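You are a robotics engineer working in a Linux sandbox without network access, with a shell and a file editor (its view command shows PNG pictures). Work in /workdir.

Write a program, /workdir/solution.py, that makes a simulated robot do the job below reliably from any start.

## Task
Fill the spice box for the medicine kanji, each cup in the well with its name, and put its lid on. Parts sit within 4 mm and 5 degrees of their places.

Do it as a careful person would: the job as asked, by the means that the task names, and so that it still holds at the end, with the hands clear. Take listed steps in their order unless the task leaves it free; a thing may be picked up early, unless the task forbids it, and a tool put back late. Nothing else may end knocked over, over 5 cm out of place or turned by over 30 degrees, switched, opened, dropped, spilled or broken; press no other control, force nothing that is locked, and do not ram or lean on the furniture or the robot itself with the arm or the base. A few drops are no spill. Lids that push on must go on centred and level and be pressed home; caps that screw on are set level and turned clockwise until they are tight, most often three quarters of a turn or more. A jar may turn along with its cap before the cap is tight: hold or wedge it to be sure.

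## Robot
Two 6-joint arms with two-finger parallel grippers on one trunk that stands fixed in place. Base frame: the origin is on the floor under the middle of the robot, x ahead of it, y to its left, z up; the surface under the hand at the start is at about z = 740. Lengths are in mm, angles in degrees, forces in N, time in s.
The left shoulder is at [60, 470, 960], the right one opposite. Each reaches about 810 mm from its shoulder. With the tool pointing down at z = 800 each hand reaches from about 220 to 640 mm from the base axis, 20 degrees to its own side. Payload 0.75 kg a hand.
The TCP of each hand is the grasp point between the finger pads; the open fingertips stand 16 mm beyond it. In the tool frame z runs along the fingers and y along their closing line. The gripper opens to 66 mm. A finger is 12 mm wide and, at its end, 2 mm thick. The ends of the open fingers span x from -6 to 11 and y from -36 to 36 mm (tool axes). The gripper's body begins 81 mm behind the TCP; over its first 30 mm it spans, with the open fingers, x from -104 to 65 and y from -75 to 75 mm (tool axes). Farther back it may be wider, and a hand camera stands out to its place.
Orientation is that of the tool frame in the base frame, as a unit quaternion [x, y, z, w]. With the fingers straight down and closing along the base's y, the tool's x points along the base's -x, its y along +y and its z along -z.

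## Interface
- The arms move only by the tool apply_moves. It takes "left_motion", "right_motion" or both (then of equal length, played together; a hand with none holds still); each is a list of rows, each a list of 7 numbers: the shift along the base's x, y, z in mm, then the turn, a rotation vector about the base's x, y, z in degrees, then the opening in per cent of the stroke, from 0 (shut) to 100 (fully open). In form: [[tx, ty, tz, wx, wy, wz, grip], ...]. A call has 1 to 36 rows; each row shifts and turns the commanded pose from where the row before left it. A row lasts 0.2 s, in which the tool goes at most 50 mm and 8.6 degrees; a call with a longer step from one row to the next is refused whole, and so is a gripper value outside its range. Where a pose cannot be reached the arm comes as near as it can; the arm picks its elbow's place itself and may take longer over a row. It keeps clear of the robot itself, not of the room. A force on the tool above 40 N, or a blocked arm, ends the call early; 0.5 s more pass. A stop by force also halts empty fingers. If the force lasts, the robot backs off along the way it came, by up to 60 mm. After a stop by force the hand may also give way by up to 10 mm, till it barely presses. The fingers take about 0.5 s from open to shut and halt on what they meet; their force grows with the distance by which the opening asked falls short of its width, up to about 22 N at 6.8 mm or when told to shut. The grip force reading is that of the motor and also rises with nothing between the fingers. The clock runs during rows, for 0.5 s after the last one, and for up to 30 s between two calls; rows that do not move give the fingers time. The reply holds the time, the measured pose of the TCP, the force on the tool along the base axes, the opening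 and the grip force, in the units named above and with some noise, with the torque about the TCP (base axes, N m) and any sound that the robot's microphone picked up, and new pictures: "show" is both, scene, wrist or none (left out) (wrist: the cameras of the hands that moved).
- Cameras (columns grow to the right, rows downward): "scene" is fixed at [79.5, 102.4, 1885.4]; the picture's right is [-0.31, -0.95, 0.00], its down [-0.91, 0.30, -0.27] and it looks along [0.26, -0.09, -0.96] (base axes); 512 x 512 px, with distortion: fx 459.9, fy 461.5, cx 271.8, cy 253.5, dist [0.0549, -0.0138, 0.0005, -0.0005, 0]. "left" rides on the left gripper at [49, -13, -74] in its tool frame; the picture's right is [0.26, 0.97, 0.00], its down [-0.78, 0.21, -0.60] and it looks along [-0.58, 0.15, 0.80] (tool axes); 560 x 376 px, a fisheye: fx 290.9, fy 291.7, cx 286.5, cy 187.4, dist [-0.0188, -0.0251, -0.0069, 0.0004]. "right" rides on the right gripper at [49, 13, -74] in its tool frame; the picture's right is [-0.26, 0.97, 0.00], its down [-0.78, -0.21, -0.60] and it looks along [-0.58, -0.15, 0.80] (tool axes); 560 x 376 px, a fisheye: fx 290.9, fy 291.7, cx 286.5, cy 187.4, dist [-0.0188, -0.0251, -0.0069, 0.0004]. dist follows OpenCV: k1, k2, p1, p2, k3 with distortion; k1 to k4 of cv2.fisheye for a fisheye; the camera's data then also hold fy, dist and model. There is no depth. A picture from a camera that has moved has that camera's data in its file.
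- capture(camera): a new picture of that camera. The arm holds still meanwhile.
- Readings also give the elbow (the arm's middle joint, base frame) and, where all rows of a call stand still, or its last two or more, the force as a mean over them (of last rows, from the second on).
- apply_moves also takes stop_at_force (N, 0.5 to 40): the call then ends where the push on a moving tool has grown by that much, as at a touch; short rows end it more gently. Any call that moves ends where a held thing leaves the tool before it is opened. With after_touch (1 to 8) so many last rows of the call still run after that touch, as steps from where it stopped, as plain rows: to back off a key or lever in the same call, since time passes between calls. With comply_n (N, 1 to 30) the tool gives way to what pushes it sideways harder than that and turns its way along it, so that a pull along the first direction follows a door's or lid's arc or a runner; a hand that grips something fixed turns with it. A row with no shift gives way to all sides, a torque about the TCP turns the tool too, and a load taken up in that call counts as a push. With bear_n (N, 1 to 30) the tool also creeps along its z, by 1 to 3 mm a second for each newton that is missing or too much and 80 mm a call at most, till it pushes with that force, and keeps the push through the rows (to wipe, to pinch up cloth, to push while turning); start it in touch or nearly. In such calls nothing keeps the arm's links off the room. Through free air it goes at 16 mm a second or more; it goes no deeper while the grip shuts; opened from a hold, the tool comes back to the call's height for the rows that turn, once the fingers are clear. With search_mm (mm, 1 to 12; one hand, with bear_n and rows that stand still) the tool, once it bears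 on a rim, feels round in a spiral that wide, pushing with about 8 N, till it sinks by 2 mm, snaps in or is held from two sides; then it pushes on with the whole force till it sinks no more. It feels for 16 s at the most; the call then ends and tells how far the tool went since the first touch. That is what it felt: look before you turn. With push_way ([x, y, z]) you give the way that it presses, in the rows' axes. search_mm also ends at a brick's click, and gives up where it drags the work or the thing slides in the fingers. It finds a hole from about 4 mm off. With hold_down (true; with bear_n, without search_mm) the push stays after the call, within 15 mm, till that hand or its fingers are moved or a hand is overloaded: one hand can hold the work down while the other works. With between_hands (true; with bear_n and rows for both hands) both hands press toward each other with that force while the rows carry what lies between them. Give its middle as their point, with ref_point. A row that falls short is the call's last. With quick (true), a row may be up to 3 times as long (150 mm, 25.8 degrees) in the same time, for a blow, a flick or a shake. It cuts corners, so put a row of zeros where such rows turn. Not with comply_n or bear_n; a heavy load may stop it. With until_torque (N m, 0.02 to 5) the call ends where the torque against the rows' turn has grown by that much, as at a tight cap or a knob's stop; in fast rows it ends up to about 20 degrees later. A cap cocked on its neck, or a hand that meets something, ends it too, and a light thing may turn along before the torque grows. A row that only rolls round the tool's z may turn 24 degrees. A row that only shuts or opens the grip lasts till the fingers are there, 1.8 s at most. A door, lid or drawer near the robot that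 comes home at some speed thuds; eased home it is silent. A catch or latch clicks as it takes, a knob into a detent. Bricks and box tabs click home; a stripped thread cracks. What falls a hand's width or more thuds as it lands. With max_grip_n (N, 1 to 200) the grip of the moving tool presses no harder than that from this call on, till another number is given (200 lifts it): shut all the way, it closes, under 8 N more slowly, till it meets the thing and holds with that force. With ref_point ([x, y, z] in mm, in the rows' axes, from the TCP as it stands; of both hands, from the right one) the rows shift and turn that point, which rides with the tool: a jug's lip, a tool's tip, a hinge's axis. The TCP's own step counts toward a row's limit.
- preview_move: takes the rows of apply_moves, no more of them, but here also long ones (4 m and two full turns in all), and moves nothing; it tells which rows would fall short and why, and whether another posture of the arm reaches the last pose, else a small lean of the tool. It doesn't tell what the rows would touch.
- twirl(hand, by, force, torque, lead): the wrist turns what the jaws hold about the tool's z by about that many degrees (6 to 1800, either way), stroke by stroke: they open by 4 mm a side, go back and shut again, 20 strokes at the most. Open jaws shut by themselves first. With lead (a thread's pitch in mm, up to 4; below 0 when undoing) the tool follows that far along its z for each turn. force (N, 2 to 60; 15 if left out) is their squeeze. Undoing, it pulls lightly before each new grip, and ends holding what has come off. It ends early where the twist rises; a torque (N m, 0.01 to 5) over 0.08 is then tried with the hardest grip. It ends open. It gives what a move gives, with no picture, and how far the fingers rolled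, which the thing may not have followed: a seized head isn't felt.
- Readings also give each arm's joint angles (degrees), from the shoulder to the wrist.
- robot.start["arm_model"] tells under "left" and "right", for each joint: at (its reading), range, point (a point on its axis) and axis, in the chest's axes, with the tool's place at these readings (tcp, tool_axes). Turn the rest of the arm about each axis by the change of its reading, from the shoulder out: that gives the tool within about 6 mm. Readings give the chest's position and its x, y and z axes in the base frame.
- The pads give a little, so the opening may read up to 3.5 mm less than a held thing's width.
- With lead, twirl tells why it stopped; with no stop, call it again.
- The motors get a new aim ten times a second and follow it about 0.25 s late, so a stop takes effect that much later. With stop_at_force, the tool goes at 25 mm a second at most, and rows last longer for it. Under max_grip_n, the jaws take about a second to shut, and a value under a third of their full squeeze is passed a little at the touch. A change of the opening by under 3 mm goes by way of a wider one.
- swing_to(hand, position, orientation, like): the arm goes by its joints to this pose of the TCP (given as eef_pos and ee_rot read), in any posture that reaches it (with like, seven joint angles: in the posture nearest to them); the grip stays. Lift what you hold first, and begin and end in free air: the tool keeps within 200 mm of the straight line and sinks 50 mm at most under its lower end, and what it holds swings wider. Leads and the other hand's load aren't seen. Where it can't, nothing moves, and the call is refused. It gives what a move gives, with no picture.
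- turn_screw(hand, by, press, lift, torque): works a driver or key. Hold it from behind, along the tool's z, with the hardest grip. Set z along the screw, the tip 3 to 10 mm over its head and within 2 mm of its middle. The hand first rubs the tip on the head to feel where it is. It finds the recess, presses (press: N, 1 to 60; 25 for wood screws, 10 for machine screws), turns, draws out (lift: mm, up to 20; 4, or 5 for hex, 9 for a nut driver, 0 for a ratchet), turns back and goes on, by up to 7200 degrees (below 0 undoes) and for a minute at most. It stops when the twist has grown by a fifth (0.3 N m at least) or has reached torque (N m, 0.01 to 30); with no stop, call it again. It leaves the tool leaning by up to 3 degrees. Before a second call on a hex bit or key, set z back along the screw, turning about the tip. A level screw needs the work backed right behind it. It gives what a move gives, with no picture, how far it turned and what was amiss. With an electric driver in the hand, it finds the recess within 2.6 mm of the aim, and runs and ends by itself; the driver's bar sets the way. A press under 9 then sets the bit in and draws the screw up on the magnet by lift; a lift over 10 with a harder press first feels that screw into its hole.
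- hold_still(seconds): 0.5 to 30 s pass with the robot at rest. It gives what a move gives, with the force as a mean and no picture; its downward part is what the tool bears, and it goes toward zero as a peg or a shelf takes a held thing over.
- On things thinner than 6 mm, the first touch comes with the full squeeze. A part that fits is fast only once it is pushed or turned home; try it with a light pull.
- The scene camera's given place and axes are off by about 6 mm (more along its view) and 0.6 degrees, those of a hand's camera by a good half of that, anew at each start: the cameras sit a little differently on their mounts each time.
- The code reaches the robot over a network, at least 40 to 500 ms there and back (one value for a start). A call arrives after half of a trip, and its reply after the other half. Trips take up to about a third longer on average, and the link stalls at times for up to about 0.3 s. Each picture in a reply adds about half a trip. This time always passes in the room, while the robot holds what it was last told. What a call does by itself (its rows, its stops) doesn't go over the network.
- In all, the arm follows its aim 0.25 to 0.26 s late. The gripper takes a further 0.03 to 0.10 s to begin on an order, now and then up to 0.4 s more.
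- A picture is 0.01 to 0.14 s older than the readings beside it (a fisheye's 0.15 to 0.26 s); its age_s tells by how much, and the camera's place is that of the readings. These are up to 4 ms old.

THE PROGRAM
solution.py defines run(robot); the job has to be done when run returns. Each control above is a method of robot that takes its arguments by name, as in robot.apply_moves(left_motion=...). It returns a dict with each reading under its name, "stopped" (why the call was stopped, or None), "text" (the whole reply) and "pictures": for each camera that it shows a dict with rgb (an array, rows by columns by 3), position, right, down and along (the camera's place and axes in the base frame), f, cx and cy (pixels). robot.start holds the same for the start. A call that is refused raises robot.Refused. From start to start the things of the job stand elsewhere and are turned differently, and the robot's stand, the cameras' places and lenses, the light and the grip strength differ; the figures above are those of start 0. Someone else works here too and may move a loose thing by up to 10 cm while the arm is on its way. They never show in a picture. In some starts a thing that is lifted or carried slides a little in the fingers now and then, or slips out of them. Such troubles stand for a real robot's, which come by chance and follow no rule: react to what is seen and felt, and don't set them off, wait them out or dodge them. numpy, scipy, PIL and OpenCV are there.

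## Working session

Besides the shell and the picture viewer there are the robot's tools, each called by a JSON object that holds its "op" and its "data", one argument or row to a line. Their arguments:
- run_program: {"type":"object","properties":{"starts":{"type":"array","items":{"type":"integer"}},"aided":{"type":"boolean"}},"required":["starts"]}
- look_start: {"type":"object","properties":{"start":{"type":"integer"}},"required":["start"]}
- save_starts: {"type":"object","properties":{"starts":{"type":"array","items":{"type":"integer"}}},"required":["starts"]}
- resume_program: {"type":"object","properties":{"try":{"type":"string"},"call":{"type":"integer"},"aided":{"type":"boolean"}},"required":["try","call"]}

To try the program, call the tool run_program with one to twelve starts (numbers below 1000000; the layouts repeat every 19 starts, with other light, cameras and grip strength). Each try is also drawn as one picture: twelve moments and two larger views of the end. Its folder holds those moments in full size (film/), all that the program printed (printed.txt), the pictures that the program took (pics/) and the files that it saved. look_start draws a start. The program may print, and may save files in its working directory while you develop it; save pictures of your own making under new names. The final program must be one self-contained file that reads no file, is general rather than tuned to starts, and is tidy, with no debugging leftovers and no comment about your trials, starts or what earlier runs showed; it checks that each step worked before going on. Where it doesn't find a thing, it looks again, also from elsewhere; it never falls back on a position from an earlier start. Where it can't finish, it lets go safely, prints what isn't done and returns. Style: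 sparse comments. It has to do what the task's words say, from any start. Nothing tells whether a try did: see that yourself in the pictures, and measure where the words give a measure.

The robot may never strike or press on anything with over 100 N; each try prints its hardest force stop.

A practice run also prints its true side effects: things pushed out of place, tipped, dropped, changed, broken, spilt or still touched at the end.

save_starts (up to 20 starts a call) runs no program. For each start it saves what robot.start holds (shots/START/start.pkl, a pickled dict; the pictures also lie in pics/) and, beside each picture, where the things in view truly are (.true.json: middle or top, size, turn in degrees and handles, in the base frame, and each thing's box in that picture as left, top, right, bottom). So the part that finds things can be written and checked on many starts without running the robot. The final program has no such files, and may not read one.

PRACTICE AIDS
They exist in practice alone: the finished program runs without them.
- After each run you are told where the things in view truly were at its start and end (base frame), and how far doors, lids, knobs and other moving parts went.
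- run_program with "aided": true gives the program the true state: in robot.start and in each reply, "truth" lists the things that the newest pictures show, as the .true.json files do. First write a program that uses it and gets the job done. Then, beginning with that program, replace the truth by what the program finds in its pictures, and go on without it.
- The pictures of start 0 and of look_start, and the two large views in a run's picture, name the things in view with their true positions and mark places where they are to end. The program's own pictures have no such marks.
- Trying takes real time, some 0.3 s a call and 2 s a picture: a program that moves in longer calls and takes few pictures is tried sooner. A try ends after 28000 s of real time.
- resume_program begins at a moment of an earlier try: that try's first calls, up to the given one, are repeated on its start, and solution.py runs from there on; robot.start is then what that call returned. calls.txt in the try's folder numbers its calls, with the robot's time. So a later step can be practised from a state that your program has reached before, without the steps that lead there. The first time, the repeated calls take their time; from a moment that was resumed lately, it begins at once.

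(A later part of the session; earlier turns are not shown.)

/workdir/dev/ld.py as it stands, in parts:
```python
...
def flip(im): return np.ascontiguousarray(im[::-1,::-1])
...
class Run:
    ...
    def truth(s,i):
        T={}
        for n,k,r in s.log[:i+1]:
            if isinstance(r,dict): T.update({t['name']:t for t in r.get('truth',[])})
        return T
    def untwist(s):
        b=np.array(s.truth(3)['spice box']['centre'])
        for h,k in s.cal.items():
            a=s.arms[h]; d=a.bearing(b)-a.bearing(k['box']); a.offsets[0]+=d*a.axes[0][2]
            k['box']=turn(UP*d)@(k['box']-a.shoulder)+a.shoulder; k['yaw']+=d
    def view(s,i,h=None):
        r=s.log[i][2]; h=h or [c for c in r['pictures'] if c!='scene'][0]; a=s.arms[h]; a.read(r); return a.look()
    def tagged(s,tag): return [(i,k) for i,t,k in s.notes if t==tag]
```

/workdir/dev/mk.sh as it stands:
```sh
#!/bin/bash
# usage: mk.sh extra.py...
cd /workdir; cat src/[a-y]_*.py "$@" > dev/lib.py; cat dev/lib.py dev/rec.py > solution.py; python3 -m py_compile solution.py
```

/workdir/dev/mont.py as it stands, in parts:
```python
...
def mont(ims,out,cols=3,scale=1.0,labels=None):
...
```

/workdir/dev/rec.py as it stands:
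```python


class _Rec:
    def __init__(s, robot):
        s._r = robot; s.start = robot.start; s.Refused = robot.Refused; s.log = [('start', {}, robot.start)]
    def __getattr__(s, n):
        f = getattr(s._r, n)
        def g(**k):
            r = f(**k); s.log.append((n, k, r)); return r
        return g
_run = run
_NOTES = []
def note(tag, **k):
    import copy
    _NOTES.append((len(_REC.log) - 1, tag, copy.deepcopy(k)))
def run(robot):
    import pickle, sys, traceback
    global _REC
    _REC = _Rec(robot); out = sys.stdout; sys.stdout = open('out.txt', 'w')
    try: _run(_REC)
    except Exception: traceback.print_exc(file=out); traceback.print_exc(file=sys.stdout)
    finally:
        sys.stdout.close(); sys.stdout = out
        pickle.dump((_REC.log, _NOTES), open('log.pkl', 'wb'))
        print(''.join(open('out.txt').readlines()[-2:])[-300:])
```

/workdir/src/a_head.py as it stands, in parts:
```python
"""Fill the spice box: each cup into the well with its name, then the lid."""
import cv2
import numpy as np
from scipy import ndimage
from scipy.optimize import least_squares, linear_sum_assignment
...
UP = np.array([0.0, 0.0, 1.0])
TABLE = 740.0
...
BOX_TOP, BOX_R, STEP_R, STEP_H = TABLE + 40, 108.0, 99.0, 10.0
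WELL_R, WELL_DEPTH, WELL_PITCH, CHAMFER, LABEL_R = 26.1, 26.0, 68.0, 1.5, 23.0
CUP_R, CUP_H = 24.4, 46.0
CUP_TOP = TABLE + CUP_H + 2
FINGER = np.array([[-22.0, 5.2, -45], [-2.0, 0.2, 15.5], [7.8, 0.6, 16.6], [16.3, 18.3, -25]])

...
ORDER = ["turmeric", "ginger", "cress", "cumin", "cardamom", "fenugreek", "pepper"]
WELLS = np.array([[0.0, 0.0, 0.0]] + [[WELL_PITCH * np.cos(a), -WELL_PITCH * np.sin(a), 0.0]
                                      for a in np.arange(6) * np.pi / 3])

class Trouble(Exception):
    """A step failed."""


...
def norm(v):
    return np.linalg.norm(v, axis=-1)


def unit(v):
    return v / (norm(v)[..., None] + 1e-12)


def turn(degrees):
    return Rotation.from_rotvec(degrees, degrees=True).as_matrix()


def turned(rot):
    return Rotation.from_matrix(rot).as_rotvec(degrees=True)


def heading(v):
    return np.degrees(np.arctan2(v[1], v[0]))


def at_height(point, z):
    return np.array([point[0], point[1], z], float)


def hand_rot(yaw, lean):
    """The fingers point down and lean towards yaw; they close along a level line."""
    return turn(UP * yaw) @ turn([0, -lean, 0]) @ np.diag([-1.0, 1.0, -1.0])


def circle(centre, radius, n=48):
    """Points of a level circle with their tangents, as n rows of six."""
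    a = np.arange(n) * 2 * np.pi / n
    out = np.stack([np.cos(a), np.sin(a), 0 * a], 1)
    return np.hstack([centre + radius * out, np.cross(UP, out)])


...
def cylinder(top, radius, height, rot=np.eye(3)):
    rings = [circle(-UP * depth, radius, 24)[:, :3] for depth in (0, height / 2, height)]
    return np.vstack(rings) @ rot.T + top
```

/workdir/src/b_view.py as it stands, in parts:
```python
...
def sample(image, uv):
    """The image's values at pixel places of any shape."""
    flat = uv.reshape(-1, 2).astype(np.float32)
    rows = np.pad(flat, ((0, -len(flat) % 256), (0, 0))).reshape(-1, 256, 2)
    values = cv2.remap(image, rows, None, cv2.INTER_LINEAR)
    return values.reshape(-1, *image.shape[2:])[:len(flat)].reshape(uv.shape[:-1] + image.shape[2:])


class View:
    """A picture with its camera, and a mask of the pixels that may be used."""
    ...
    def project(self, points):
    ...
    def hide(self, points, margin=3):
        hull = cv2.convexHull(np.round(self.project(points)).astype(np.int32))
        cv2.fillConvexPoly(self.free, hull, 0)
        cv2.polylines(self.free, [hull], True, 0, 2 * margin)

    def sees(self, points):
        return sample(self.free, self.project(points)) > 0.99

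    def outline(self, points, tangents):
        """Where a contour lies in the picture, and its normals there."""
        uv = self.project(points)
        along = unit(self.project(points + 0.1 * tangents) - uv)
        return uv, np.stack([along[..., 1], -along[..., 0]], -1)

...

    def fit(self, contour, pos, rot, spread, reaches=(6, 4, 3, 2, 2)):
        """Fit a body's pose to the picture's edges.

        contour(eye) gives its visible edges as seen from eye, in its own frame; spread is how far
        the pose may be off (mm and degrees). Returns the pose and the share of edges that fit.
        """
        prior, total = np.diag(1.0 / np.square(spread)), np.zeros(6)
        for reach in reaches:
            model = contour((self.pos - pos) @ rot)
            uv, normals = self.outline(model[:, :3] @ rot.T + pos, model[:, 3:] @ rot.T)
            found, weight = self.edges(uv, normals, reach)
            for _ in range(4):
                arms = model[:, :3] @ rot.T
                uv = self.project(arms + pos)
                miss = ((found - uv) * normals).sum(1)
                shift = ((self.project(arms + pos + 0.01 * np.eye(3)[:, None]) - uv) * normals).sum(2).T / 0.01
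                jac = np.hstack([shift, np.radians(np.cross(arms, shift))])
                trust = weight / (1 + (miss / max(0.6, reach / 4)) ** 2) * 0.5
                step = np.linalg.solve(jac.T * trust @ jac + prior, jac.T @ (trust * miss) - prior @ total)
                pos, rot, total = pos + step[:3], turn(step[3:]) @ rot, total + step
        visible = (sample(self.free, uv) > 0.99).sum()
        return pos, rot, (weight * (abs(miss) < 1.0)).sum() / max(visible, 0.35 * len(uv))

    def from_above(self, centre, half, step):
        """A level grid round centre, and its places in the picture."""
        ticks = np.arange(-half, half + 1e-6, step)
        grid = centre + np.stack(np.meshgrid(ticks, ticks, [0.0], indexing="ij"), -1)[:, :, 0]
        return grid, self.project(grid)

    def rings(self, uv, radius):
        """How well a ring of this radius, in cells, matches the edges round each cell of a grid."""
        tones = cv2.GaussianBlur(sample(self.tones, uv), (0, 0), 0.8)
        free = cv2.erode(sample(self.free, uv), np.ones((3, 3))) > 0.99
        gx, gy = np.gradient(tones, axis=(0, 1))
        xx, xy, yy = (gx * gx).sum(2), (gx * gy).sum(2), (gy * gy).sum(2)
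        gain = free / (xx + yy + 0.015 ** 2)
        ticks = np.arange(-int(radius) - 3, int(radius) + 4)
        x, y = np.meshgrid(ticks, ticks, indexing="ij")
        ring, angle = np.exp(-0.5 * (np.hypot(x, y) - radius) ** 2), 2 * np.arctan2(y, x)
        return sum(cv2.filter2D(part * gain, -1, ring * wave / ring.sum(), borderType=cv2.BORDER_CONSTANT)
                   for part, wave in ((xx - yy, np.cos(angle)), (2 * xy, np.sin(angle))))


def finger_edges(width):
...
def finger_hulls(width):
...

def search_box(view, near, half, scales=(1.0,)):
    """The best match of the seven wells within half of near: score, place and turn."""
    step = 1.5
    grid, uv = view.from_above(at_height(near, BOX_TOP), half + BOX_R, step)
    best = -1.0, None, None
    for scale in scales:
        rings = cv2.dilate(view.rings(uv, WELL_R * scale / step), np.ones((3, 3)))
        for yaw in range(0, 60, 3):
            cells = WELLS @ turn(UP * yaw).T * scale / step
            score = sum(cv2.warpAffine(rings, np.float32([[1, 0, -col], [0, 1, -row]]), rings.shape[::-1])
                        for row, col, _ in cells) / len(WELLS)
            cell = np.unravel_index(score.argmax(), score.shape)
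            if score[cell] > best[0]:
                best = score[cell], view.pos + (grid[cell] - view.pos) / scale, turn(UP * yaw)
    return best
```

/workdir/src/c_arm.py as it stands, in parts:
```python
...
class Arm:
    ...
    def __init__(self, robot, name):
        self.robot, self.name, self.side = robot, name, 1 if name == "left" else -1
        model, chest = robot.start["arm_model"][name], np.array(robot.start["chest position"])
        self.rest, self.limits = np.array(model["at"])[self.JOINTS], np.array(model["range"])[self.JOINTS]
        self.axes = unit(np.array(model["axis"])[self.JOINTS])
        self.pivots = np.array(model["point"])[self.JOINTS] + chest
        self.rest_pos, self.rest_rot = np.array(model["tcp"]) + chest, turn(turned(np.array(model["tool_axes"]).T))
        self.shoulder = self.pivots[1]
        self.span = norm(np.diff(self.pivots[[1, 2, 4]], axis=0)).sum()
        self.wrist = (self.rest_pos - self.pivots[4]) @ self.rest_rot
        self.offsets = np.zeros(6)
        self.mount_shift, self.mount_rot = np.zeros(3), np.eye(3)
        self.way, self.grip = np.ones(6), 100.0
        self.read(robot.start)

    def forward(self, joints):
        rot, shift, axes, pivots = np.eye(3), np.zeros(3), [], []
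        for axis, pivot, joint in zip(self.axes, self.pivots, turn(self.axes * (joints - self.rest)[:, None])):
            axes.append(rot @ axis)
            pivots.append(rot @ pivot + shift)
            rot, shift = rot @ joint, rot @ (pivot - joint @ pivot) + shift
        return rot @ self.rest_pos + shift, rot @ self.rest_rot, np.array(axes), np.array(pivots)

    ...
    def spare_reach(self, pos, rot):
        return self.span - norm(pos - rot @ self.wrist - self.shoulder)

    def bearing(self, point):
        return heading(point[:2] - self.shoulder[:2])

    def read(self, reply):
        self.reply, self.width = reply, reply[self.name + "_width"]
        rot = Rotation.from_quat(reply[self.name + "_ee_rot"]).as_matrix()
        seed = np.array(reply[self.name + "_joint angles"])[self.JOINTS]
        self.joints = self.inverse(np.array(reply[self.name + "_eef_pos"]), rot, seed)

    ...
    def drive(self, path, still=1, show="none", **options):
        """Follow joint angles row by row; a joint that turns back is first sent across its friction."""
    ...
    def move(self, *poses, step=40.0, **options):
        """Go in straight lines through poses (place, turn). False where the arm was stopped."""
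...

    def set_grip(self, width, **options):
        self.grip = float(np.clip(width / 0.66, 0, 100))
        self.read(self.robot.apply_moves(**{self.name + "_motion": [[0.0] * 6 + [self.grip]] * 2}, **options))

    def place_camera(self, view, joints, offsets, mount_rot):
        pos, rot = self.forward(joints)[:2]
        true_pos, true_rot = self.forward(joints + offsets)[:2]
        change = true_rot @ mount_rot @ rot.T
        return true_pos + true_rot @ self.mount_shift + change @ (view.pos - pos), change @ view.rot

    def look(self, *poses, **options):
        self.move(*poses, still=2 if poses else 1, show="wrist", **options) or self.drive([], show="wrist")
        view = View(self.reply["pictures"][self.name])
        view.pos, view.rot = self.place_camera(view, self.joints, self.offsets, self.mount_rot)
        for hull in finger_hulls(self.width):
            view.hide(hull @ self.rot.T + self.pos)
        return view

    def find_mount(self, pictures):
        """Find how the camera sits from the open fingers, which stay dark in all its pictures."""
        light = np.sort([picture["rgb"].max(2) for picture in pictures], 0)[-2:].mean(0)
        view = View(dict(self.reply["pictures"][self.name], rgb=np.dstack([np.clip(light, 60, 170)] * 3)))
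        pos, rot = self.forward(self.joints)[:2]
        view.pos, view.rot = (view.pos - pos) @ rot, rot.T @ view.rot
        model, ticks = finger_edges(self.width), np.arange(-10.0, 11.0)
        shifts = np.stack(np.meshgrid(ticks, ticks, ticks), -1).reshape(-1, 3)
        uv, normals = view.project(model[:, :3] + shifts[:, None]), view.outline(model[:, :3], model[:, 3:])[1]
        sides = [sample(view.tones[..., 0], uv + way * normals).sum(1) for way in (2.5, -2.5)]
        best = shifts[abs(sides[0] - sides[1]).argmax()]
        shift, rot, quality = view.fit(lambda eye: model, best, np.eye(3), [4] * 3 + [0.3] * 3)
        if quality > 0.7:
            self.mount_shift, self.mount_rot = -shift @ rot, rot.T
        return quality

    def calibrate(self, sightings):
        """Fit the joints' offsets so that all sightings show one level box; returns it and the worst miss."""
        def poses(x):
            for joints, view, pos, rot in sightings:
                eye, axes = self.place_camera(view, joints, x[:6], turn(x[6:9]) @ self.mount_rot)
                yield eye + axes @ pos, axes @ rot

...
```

```bash
cd /workdir; python3 - <<'E'
s=open('src/a_head.py').read()
s=s.replace('''"""Fill the spice box: each cup into the well with its name, then the lid."""
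import cv2''','''"""Fill the spice box: each cup into the well with its name, then the lid."""
from collections import namedtuple

import cv2''')
s=s.replace('''CUP_TOP = TABLE + CUP_H + 2
''','''CUP_TOP, SEATED = TABLE + CUP_H + 2, CUP_H - WELL_DEPTH
OPEN = 66.0
''')
s=s.replace('''

class Trouble''','''DOT = np.array([-7.4, 4.0, -WELL_DEPTH])
SPICES = {"turmeric": (232, 187, 80), "ginger": (238, 230, 208), "cress": (170, 98, 85), "cumin": (155, 126, 92),
          "cardamom": (153, 177, 111), "fenugreek": (224, 175, 102), "pepper": (80, 74, 74),
          "chilli": (232, 95, 88), "mustard": (112, 91, 88)}

Fit = namedtuple("Fit", "pos rot quality cov")


class Trouble''')
s=s.replace('''def hand_rot(''','''def level(rot):
    return turn(UP * heading(rot[:, 0]))


def hand_rot(''')
open('src/a_head.py','w').write(s)

s=open('src/b_view.py').read()
s=s.replace('''                step = np.linalg.solve(jac.T * trust @ jac + prior, jac.T @ (trust * miss) - prior @ total)
''','''                cov = np.linalg.inv(jac.T * trust @ jac + prior)
                step = cov @ (jac.T @ (trust * miss) - prior @ total)
''')
s=s.replace("return pos, rot, (weight * (abs(miss) < 1.0)).sum() / max(visible, 0.35 * len(uv))","return Fit(pos, rot, (weight * (abs(miss) < 1.0)).sum() / max(visible, least), cov)")
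s=s.replace("def fit(self, contour, pos, rot, spread, reaches=(6, 4, 3, 2, 2)):","def fit(self, contour, pos, rot, spread, reaches=(6, 4, 3, 2, 2), least=25):")
s=s.replace("the pose may be off (mm and degrees). Returns the pose and the share of edges that fit.","the pose may be off (mm and degrees). The quality is the share of the edges in view that fit.")
a=s.index("    def from_above"); b=s.index("    def rings")
s=s[:a]+s[b:]
s=s.replace('''    def rings(self, uv, radius):
        """How well a ring of this radius, in cells, matches the edges round each cell of a grid."""
''','''    def rings(self, grid, radius):
        """How well a ring of this radius matches the edges round each cell of a grid."""
        uv, radius = self.project(grid), radius / norm(grid[0, 1] - grid[0, 0])
''')
a=s.index("def search_box")
s=s[:a]+'''def rim_edges(eye):
    return circle(np.zeros(3), CUP_R, 72)


def search_box(view, near, half, yaws=range(0, 60, 3), filled=(), pitches=(0,)):
    """The best match of the seven wells, or of the cups in them, within half of near."""
    step, best = 1.5, (-1.0, None, None)
    for pitch in pitches:
        nod = turn(pitch * unit(np.cross(near - view.pos, UP)))
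        grid = (level_grid(at_height(near, BOX_TOP), half + BOX_R, step) - view.pos) @ nod.T + view.pos
        mouths = cv2.dilate(view.rings(grid, WELL_R), np.ones((3, 3)))
        rims = cv2.dilate(view.rings(grid + SEATED * UP, CUP_R), np.ones((3, 3))) if filled else None
        for yaw in yaws:
            cells = WELLS @ turn(UP * yaw).T / step
            score = sum(cv2.warpAffine(rims if i in filled else mouths, np.float32([[1, 0, -col], [0, 1, -row]]),
                                       mouths.shape) for i, (row, col, _) in enumerate(cells)) / len(WELLS)
            cell = np.unravel_index(score.argmax(), score.shape)
            if score[cell] > best[0]:
                best = score[cell], grid[cell], nod @ turn(UP * yaw)
    return best


def label_match(view, pos, rot):
    """How well the wells' dots show the spices' colours if the box lies so."""
    eye, match = (view.pos - pos) @ rot, 0.0
    for well, name in zip(WELLS, ORDER):
        colours = []
        for radii in ((2, 5), (10,)):
            points = np.vstack([circle(well + DOT, radius, 16)[:, :3] for radius in radii])
            crossing = points + (eye - points) * WELL_DEPTH / (eye[2] + WELL_DEPTH)
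            points = points[norm(crossing - well) < WELL_R - 2] @ rot.T + pos
            points = points[view.sees(points)] if len(points) else points
            if len(points) > 7:
                colours.append(np.log(np.median(sample(view.rgb, view.project(points)), 0) + 10))
        if len(colours) == 2:
            seen, wanted = colours[0] - colours[1], np.log(np.array(SPICES[name]) / 245)
            seen, wanted = (tone - 0.7 * tone.mean() for tone in (seen, wanted))
            match += (seen @ unit(wanted) - 2 * norm(np.cross(seen, unit(wanted)))) / (norm(seen) + 0.1)
    return match


def search_cup(view, near, half):
    """The best fit of a standing cup's rim within half of near."""
    grid = level_grid(near, half + CUP_R + 5, 1.0)
    score = view.rings(grid, CUP_R) * (norm(grid - near) < half)
    top = grid[np.unravel_index(score.argmax(), score.shape)]
    return view.fit(rim_edges, top, np.eye(3), [4, 4, 4, 0.7, 0.7, 0.1], (5, 4, 3, 2, 2))


def spice_tone(view, top):
    """A cup's colour as two log ratios and a brightness, and how far it can be trusted."""
    disc = np.vstack([circle(top - 7 * UP, radius, 16)[:, :3] for radius in (3, 6, 9, 12, 15)])
    pixels = sample(view.rgb, view.project(disc))[view.sees(disc)]
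    if len(pixels) < 40:
        return np.zeros(3), 0.0
    clean = pixels[pixels.max(1) < 250]
    return (tone(np.median(clean, 0)), 1.0) if len(clean) > 15 else (tone(np.median(pixels, 0)), 0.1)


def tone(rgb):
    red, green, blue = np.log(np.array(rgb) + 1.0)
    return np.array([(red - green) / 0.035, (blue - green) / 0.07, green / 0.2])
'''
s=s.replace("seen, wanted = (tone - 0.7 * tone.mean() for tone in (seen, wanted))","seen, wanted = seen - 0.7 * seen.mean(), wanted - 0.7 * wanted.mean()")
open('src/b_view.py','w').write(s)

s=open('src/a_head.py').read()
s=s.replace('''def circle(''','''def level_grid(centre, half, step):
    ticks = np.arange(-half, half + 1e-6, step)
    return centre + np.stack(np.meshgrid(ticks, ticks, [0.0], indexing="ij"), -1)[:, :, 0]


def circle(''')
open('src/a_head.py','w').write(s)

s=open('src/c_arm.py').read()
a=s.index("    def set_grip")
s=s[:a]+'''    def set_grip(self, width, **options):
        self.grip = float(np.clip(100 * width / OPEN, 0, 100))
        self.drive([], still=2, **options)

    def viewpoint(self, target, swing, lean, distance, slant=24):
        """A pose in reach from which the camera has target slant degrees off the fingers' line."""
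        sight = distance * turn([0, -slant, 0])[:, 2]
        for lean in np.arange(lean, 45.0, 2):
            rot = hand_rot(self.bearing(target) + swing, lean)
            pos = target - rot @ (self.camera + sight)
            if self.spare_reach(pos, rot) > 15:
                break
        return pos, rot

    def swung(self, pose, angle):
        """A pose turned about the arm's first axis."""
        return turn(UP * angle) @ (pose[0] - self.shoulder) + self.shoulder, turn(UP * angle) @ pose[1]

    def shoot(self, *poses, **options):
        if not self.move(*poses, still=2 if poses else 1, show="wrist", **options):
            raise Trouble(f"the {self.name} arm was stopped")
        return Shot(self.reply["pictures"][self.name], self.joints, self.width)

    def look(self, *poses, **options):
        return self.view(self.shoot(*poses, **options))

    def camera_error(self, joints, offsets, mount_rot):
        """The turn and shift from where the camera is said to be to where it is."""
        pos, rot = self.forward(joints)[:2]
        true_pos, true_rot = self.forward(joints + offsets)[:2]
        change = true_rot @ mount_rot @ rot.T
        return change, true_pos + true_rot @ self.mount_shift - change @ pos

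    def view(self, shot):
        view = View(shot.picture)
        change, shift = self.camera_error(shot.joints, self.offsets, self.mount_rot)
        view.pos, view.rot = change @ view.pos + shift, change @ view.rot
        pos, rot = self.forward(shot.joints + self.offsets)[:2]
        for hull in finger_hulls(shot.width):
            view.hide(hull @ rot.T + pos)
        return view

    def find_mount(self, shots):
        """Find how the camera sits from the open fingers, which stay dark in all its pictures."""
        light = np.sort([shot.picture["rgb"].max(2) for shot in shots], 0)[-2:].mean(0)
        view = View(dict(shots[0].picture, rgb=np.dstack([np.clip(light, 60, 170)] * 3)))
        pos, rot = self.forward(shots[0].joints)[:2]
        view.pos, view.rot = (view.pos - pos) @ rot, rot.T @ view.rot
        model, ticks = finger_edges(OPEN), np.arange(-10.0, 11.0)
        shifts = np.stack(np.meshgrid(ticks, ticks, ticks), -1).reshape(-1, 3)
        uv, normals = view.project(model[:, :3] + shifts[:, None]), view.outline(model[:, :3], model[:, 3:])[1]
        sides = [sample(view.tones[..., 0], uv + way * normals).sum(1) for way in (2.5, -2.5)]
        best = shifts[abs(sides[0] - sides[1]).argmax()]
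        fit = view.fit(lambda eye: model, best, np.eye(3), [4] * 3 + [0.3] * 3)
        self.mount_shift, self.mount_rot = -fit.pos @ fit.rot, fit.rot.T
        return fit.quality > 0.7

    def sighting(self, shot, fit):
        """A fit of the box as the uncorrected readings place it, with its weights."""
        change, shift = self.camera_error(shot.joints, self.offsets, self.mount_rot)
        cov = fit.cov + np.diag([0.5] * 3 + [0.15] * 3) ** 2
        return shot.joints, (fit.pos - shift) @ change, change.T @ fit.rot, np.linalg.cholesky(np.linalg.inv(cov)).T

    def calibrate(self, sightings):
        """Fit the joints' offsets so that all sightings show one level box; returns its pose and the worst miss."""
        def poses(x):
            for joints, pos, rot, weights in sightings:
                change, shift = self.camera_error(joints, x[:6], self.mount_rot)
                yield change @ pos + shift, change @ rot, weights

        def misses(x):
            rows = []
            for pos, rot, weights in poses(x):
                wells = np.round((heading(rot[:, 0]) - x[8]) / 60)
                twist = turned(rot @ turn(-UP * (x[8] + 60 * wells)))
                rows.append(weights @ np.r_[pos - at_height(x[6:8], BOX_TOP), twist])
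            return np.concatenate(rows + [x[:6] / [0.8, 0.8, 0.8, 2, 2, 3]])

        pos, rot, _ = next(poses(self.offsets))
        fit = least_squares(misses, np.r_[self.offsets, pos[:2], heading(rot[:, 0])], max_nfev=12)
        self.offsets = fit.x[:6]
        return at_height(fit.x[6:8], BOX_TOP), turn(UP * fit.x[8]), abs(fit.fun[:-6]).max()

'''
s=s.replace('''        self.offsets = np.zeros(6)
''','''        self.camera, self.offsets = np.array([49.0, -13.0 * self.side, -74.0]), np.zeros(6)
''')
open('src/c_arm.py','w').write(s)
s=open('src/a_head.py').read()
s=s.replace('''Fit = namedtuple("Fit", "pos rot quality cov")
''','''Fit = namedtuple("Fit", "pos rot quality cov")
Shot = namedtuple("Shot", "picture joints width")
''')
open('src/a_head.py','w').write(s)
s=open('dev/ld.py').read()
s=s.replace("a=s.arms[h]; a.read(r); return a.look()","return s.arms[h].view(s.shot(i,h))\n    def shot(s,i,h):\n        r=s.log[i][2]; a=s.arms[h]; a.read(r); return Shot(r['pictures'][h],a.joints,a.width)")
open('dev/ld.py','w').write(s)
E
echo "def run(robot): pass" > dev/x0.py; dev/mk.sh dev/x0.py
cat > dev/t24.py <<'E'
from ld import *
for st in (1,3,7,8,9,10):
    r=Run(f'runs/008_start{st}'); T=r.truth(3)['spice box']; near=np.array([420,-80,780.])
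    for h in('right','left'):
        a=r.arms[h]; a.offsets=np.zeros(6); shots=[r.shot(i,h) for i,k in r.tagged('cal') if k['arm']==h]; a.find_mount(shots); S=[]; out=[]
        t0=time.time()
        for n,s in enumerate(shots):
            v=a.view(s); sc,p,R=search_box(v,near,150 if h=='right' and n==0 else 40,pitches=(0,) if S else(-4,-2,0,2,4))
            f=v.fit(box_edges,p,R,[15]*3+[6]*3,(10,8,6,4,3,2,2),100); out.append('%.2f/%.2f'%(sc,f.quality))
            if f.quality>0.6: S.append(a.sighting(s,f)); near,R0,w=a.calibrate(S)
        m=np.zeros(6)
        for s in shots:
            v=a.view(s); f=v.fit(box_edges,near,R0,[5]*3+[2]*3)
            m+=[label_match(v,f.pos,f.rot@turn(UP*60*k)) for k in range(6)]
        k=int(round((T['yaw']+120-heading(R0[:,0]))/60))
        print(st,h,*out,a.offsets,'w %.1f'%w,'rad %.1f'%(norm((near-a.shoulder)[:2])-norm((T['centre']-a.shoulder)[:2])),np.roll(m,-k).round(1),'%.1fs'%(time.time()-t0))
E
python3 dev/t24.py
```

```text
1 right 0.70/0.84 0.69/0.93 0.68/0.86 0.70/0.88 [ 0.03  0.69 -0.97  4.71 -0.76 -0.96] w 3.3 rad 9.2 [  5.   -4.   -5.8  -9.5 -12.  -11.1] 1.6s
1 left 0.65/0.89 0.69/0.84 0.67/0.84 0.68/0.85 [ 0.01  0.37 -0.05 -1.87 -3.03  0.85] w 1.7 rad 6.1 [  7.3 -11.5 -12.  -10.6  -7.3  -6.4] 1.1s
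3 right 0.64/0.82 0.69/0.87 0.65/0.89 0.69/0.84 [-0.01  0.21 -0.07 -0.06 -0.19 -0.06] w 2.9 rad 2.3 [  7.2 -18.2  -7.4  -5.   -3.8  -4.2] 1.7s
3 left 0.71/0.89 0.66/0.86 0.63/0.87 0.66/0.89 [-0.    0.36 -0.31  2.28  1.26  1.45] w 1.4 rad 1.3 [ 12.3 -13.   -7.8  -7.  -11.5 -14.4] 1.3s
7 right 0.60/0.75 0.65/0.82 0.68/0.89 0.67/0.88 [-0.    0.21  0.09 -2.42 -1.09 -1.85] w 2.8 rad 2.9 [ 1.7 -3.1 -4.3 -4.7 -6.9 -5.9] 1.6s
7 left 0.67/0.94 0.62/0.90 0.64/0.82 0.70/0.85 [ 0.01 -0.16 -0.08  4.29 -0.06 -2.23] w 1.6 rad 3.6 [ 3.1 -5.6 -8.2 -9.1 -2.3 -0.5] 1.1s
8 right 0.71/0.83 0.72/0.87 0.66/0.84 0.70/0.89 [ 0.01  0.24 -0.02 -1.57  0.65  1.22] w 2.1 rad -1.4 [  7.2 -13.9  -5.4  -3.3  -3.5  -4.1] 1.7s
8 left 0.60/0.94 0.65/0.84 0.63/0.81 0.67/0.85 [-0.01  0.35  0.42 -3.74  2.18 -0.04] w 1.6 rad -5.8 [ 6.6 -3.4 -1.4 -2.4 -5.2 -8. ] 1.1s
9 right 0.71/0.78 0.67/0.84 0.67/0.84 0.67/0.86 [ 0.01 -0.05  0.39 -0.48  0.95 -3.13] w 2.7 rad -3.0 [  6.3  -5.1  -6.8  -8.2 -10.5 -11.4] 1.8s
9 left 0.67/0.92 0.69/0.87 0.63/0.84 0.67/0.85 [ 0.01  0.21  0.06 -0.28  0.54  1.1 ] w 1.4 rad -1.0 [  7.1  -9.5 -11.4  -9.4  -6.7  -5.5] 1.2s
10 right 0.70/0.82 0.65/0.85 0.68/0.83 0.67/0.86 [ 0.    0.5  -0.46 -1.72  1.25 -4.52] w 2.2 rad -1.0 [  4.3  -4.6  -5.7  -7.1 -10.9 -13.4] 1.6s
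10 left 0.67/0.88 0.67/0.88 0.65/0.76 0.66/0.79 [-0.01 -0.01  0.08  0.97  0.04  0.03] w 2.8 rad 1.0 [  5.8 -10.  -10.2  -9.8  -8.5  -7.9] 1.2s
```

```bash
cd /workdir; cat > src/d_world.py <<'E'

# ---------------------------------------------------------------- finding things

def name_cups(tones, scores, names, known):
    """Match the cups seen to names by colour, under the camera's colour cast; returns name: index."""
    wanted, best = np.array([known.get(name, tone(SPICES[name])) for name in names]), (np.inf, {})
    casts = [np.zeros(3)] if known else [np.array([red, blue, light]) for red in np.arange(-3.5, 4, 0.5)
                                         for blue in np.arange(-2, 2.1, 0.5) for light in (-0.7, 0, 0.7)]
    for cast in casts:
        cost = norm(tones - cast - wanted[:, None]) ** 2 + 30 * np.clip(0.65 - scores, 0, 1)
        cost = np.hstack([cost, np.full((len(names), len(names)), 16.0)])
        rows, cols = linear_sum_assignment(cost)
        total = cost[rows, cols].sum() + 0.3 * norm(cast) ** 2
        if total < best[0]:
            best = total, {names[row]: col for row, col in zip(rows, cols) if col < len(tones)}
    return best[1]


def spot_cups(views, box):
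    """Places, colours and scores of whatever looks like a standing cup in several views."""
    grid = level_grid(np.array([480.0, 290.0, CUP_TOP]), 375, 1.5)
    maps, weights = [], []
    for view in views:
        seen = cv2.blur(view.sees(grid).astype(np.float32), (35, 35))
        maps.append(view.rings(grid, CUP_R))
        weights.append((seen > 0.7) * seen * ((view.pos[2] - CUP_TOP) / norm(grid - view.pos)) ** 3)
    score = sum(cv2.dilate(rings, np.ones((7, 7))) * weight for rings, weight in zip(maps, weights))
    score = cv2.blur(score / (sum(weights) + 0.03), (5, 5)) * (norm(grid - at_height(box, CUP_TOP)) > BOX_R + 15)
    found = []
    while score.max() > 0.33 and len(found) < 16:
        row, col = np.unravel_index(score.argmax(), score.shape)
        patch, tops, tones, trusts = np.s_[max(row - 5, 0):row + 6, max(col - 5, 0):col + 6], [], [], []
        for view, rings, weight in zip(views, maps, weights):
            tops.append(grid[patch].reshape(-1, 3)[rings[patch].argmax()])
            colour, trust = spice_tone(view, tops[-1])
            tones.append(colour)
            trusts.append(trust * weight[row, col] * max(rings[patch].max(), 0) ** 2 + 1e-9)
        found.append((np.average(tops, 0, trusts), np.average(tones, 0, trusts), score[row, col]))
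        score[norm(grid - grid[row, col]) < 1.7 * CUP_R] = 0
    return [np.array(column) for column in zip(*found)]


def flat_places(views, cups):
    """A grid of places, and at each the height of the bare table or tray if a cup could stand there."""
    grid = level_grid(np.array([400.0, 0.0, TABLE + 2]), 240, 3.0)
    wood, tray = np.zeros((2, *grid.shape[:2]))
    for view in views:
        free = view.free.copy()
        for top in cups:
            view.hide(cylinder(top, CUP_R + 4, CUP_H))
        red, green, blue = np.moveaxis(sample(view.rgb, view.project(grid)), -1, 0)
        seen, view.free = view.sees(grid), free
        wood += seen & (red > 1.15 * green) & (green > 1.15 * blue) & (red > 90)
        tray += seen & (red < 1.15 * green) & (red < 1.35 * blue) & (green > 130)
    wood, tray = (wood > 0) & (wood >= tray / 2), tray > 2 * wood
    for top in cups:
        under = norm(grid - at_height(top, grid[0, 0, 2])) < CUP_R + 14
        around = ndimage.binary_dilation(under, iterations=3) & ~under
        (tray if tray[around].sum() > wood[around].sum() else wood)[under] = True
    rooms = [3.0 * ndimage.distance_transform_edt(ndimage.binary_closing(kind, iterations=2)) for kind in (wood, tray)]
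    grid[..., 2] = np.where(rooms[1] > rooms[0], TABLE + 4, TABLE)
    return grid.reshape(-1, 3), np.maximum(rooms[0], rooms[1] - 8).ravel() - CUP_R

E
dev/mk.sh dev/x0.py
cat > dev/t25.py <<'E'
from ld import *
def recal(r):
    near=np.array([420,-80,780.])
    for h in('right','left'):
        a=r.arms[h]; a.offsets=np.zeros(6); shots=[r.shot(i,h) for i,k in r.tagged('cal') if k['arm']==h]; a.find_mount(shots); S=[]
        for n,s in enumerate(shots):
            v=a.view(s); sc,p,R=search_box(v,near,150 if h=='right' and n==0 else 40,pitches=(0,) if S else(-4,-2,0,2,4))
            f=v.fit(box_edges,p,R,[15]*3+[6]*3,(10,8,6,4,3,2,2),100)
            if f.quality>0.6: S.append(a.sighting(s,f)); near,R0,w=a.calibrate(S)
        r.cal[h]=dict(box=near,yaw=heading(R0[:,0]))
    r.untwist()
if __name__=='__main__':
  ims=[]
  for st in (1,3,7,8,9,10):
    r=Run(f'runs/008_start{st}'); recal(r); sv=r.tagged('survey'); T=r.truth(sv[-1][0]); V=[r.view(i) for i,k in sv]; t0=time.time()
    tops,tones,scores=spot_cups(V,r.cal['left']['box']); names=name_cups(tones,scores,list(SPICES),{})
    print(st,' '.join('%s %.2f(%d,%d)'%(n[:3],scores[i],*(tops[i]-T[n+' cup']['centre'])[:2]) for n,i in names.items()),'| rest',[('%.2f'%scores[i],tops[i][:2].round().tolist()) for i in range(len(tops)) if i not in names.values()],'%.1fs'%(time.time()-t0))
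    D=np.array([tones[i]-tone(SPICES[n]) for n,i in names.items()]); print('   cast',D.mean(0),'miss',norm(D-D.mean(0)).round(1))
    G,room=flat_places(V,[tops[i] for i in names.values()]); n=int(len(G)**.5); im=np.zeros((n,n,3),np.uint8)
    im[...,1]=np.clip(room.reshape(n,n)*8,0,255); im[...,2]=(G[:,2]>742).reshape(n,n)*120; im=cv2.resize(im,None,fx=3,fy=3,interpolation=0)
    P=lambda p:(int(p[1]+241),int(p[0]-159))
    for nm,t in T.items():
        c=np.array(t['centre'])
        if nm=='cream tray': cv2.polylines(im,[np.array([P(c+turn(UP*t['yaw'])@[135*i,135*j,0]) for i,j in((1,1),(1,-1),(-1,-1),(-1,1))])],True,(255,255,255),1)
        elif nm!='leaflet': cv2.circle(im,P(c),int(t['size'][0]/2),(255,200,0),1)
    ims.append(flip(im))
  mont(ims,'v/a.png',3)
E
python3 dev/t25.py
```

```text
1 gin 0.69(5,-3) cre 0.86(6,-5) cum 0.78(7,-3) car 0.88(5,-8) fen 0.52(2,-7) pep 0.84(8,-7) mus 0.84(7,-4) | rest [('0.93', [402.0, 195.0]), ('0.89', [402.0, 112.0]), ('0.46', [723.0, 198.0]), ('0.44', [829.0, 152.0]), ('0.41', [822.0, -49.0]), ('0.35', [820.0, -4.0]), ('0.33', [675.0, 222.0])] 0.9s
   cast [-0.    0.25  0.59] miss [0.8 0.4 0.3 1.2 2.  1.1 0.9]
3 tur 0.88(0,-1) gin 0.73(-1,-5) cre 0.77(-2,-1) cum 0.76(0,0) car 0.71(0,-4) fen 0.89(-1,0) pep 0.76(-4,-1) chi 0.95(0,-2) mus 0.84(0,-3) | rest [('0.47', [715.0, 261.0]), ('0.42', [823.0, 216.0]), ('0.34', [832.0, 73.0]), ('0.34', [830.0, 322.0]), ('0.34', [669.0, 277.0]), ('0.34', [794.0, 530.0])] 0.9s
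   cast [-1.29  0.58  0.15] miss [1.  0.6 0.5 0.9 0.6 0.8 1.2 1.6 1.1]
7 tur 0.89(1,-1) gin 0.72(4,-4) cre 0.83(1,-2) cum 0.72(3,-3) car 0.88(3,-3) fen 0.78(4,-2) pep 0.81(5,-2) chi 0.95(3,-4) mus 0.87(3,-4) | rest [('0.36', [249.0, 38.0]), ('0.36', [659.0, 38.0])] 0.8s
   cast [-0.72  0.69 -0.09] miss [1.1 0.3 0.3 0.4 0.2 0.1 0.6 0.4 0.6]
8 tur 0.79(-7,2) gin 0.66(-5,7) cre 0.74(-10,5) cum 0.67(-8,3) car 0.88(-7,3) fen 0.87(-6,5) pep 0.80(-8,5) chi 0.94(-5,4) mus 0.82(-5,2) | rest [('0.45', [721.0, 163.0]), ('0.35', [319.0, 180.0]), ('0.35', [757.0, 433.0]), ('0.33', [819.0, 212.0])] 0.9s
   cast [ 1.38 -0.42 -0.25] miss [2.5 1.1 0.4 0.5 0.5 0.3 0.2 1.  0.5]
9 tur 0.86(0,0) gin 0.76(-1,0) cre 0.86(-1,0) cum 0.58(-2,-3) car 0.90(-2,0) fen 0.57(-4,-1) pep 0.86(0,0) chi 0.94(-1,0) mus 0.86(-1,-1) | rest [('0.43', [819.0, 164.0]), ('0.39', [828.0, -21.0]), ('0.38', [825.0, 265.0]), ('0.35', [718.0, 209.0]), ('0.34', [835.0, 41.0])] 1.0s
   cast [ 0.29 -0.15  0.05] miss [1.3 1.1 0.3 0.3 0.6 0.5 0.6 0.4 0.5]
10 tur 0.69(-1,-4) gin 0.74(0,-2) cre 0.88(1,-2) cum 0.58(-2,-2) car 0.85(0,-3) fen 0.87(0,-2) pep 0.86(0,-2) chi 0.87(0,-1) mus 0.84(0,-3) | rest [('0.60', [769.0, 257.0]), ('0.37', [799.0, 59.0]), ('0.34', [822.0, 328.0])] 0.8s
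   cast [ 2.21 -0.62 -0.46] miss [1.3 1.3 0.2 0.4 0.5 0.4 0.6 1.5 0.7]
```

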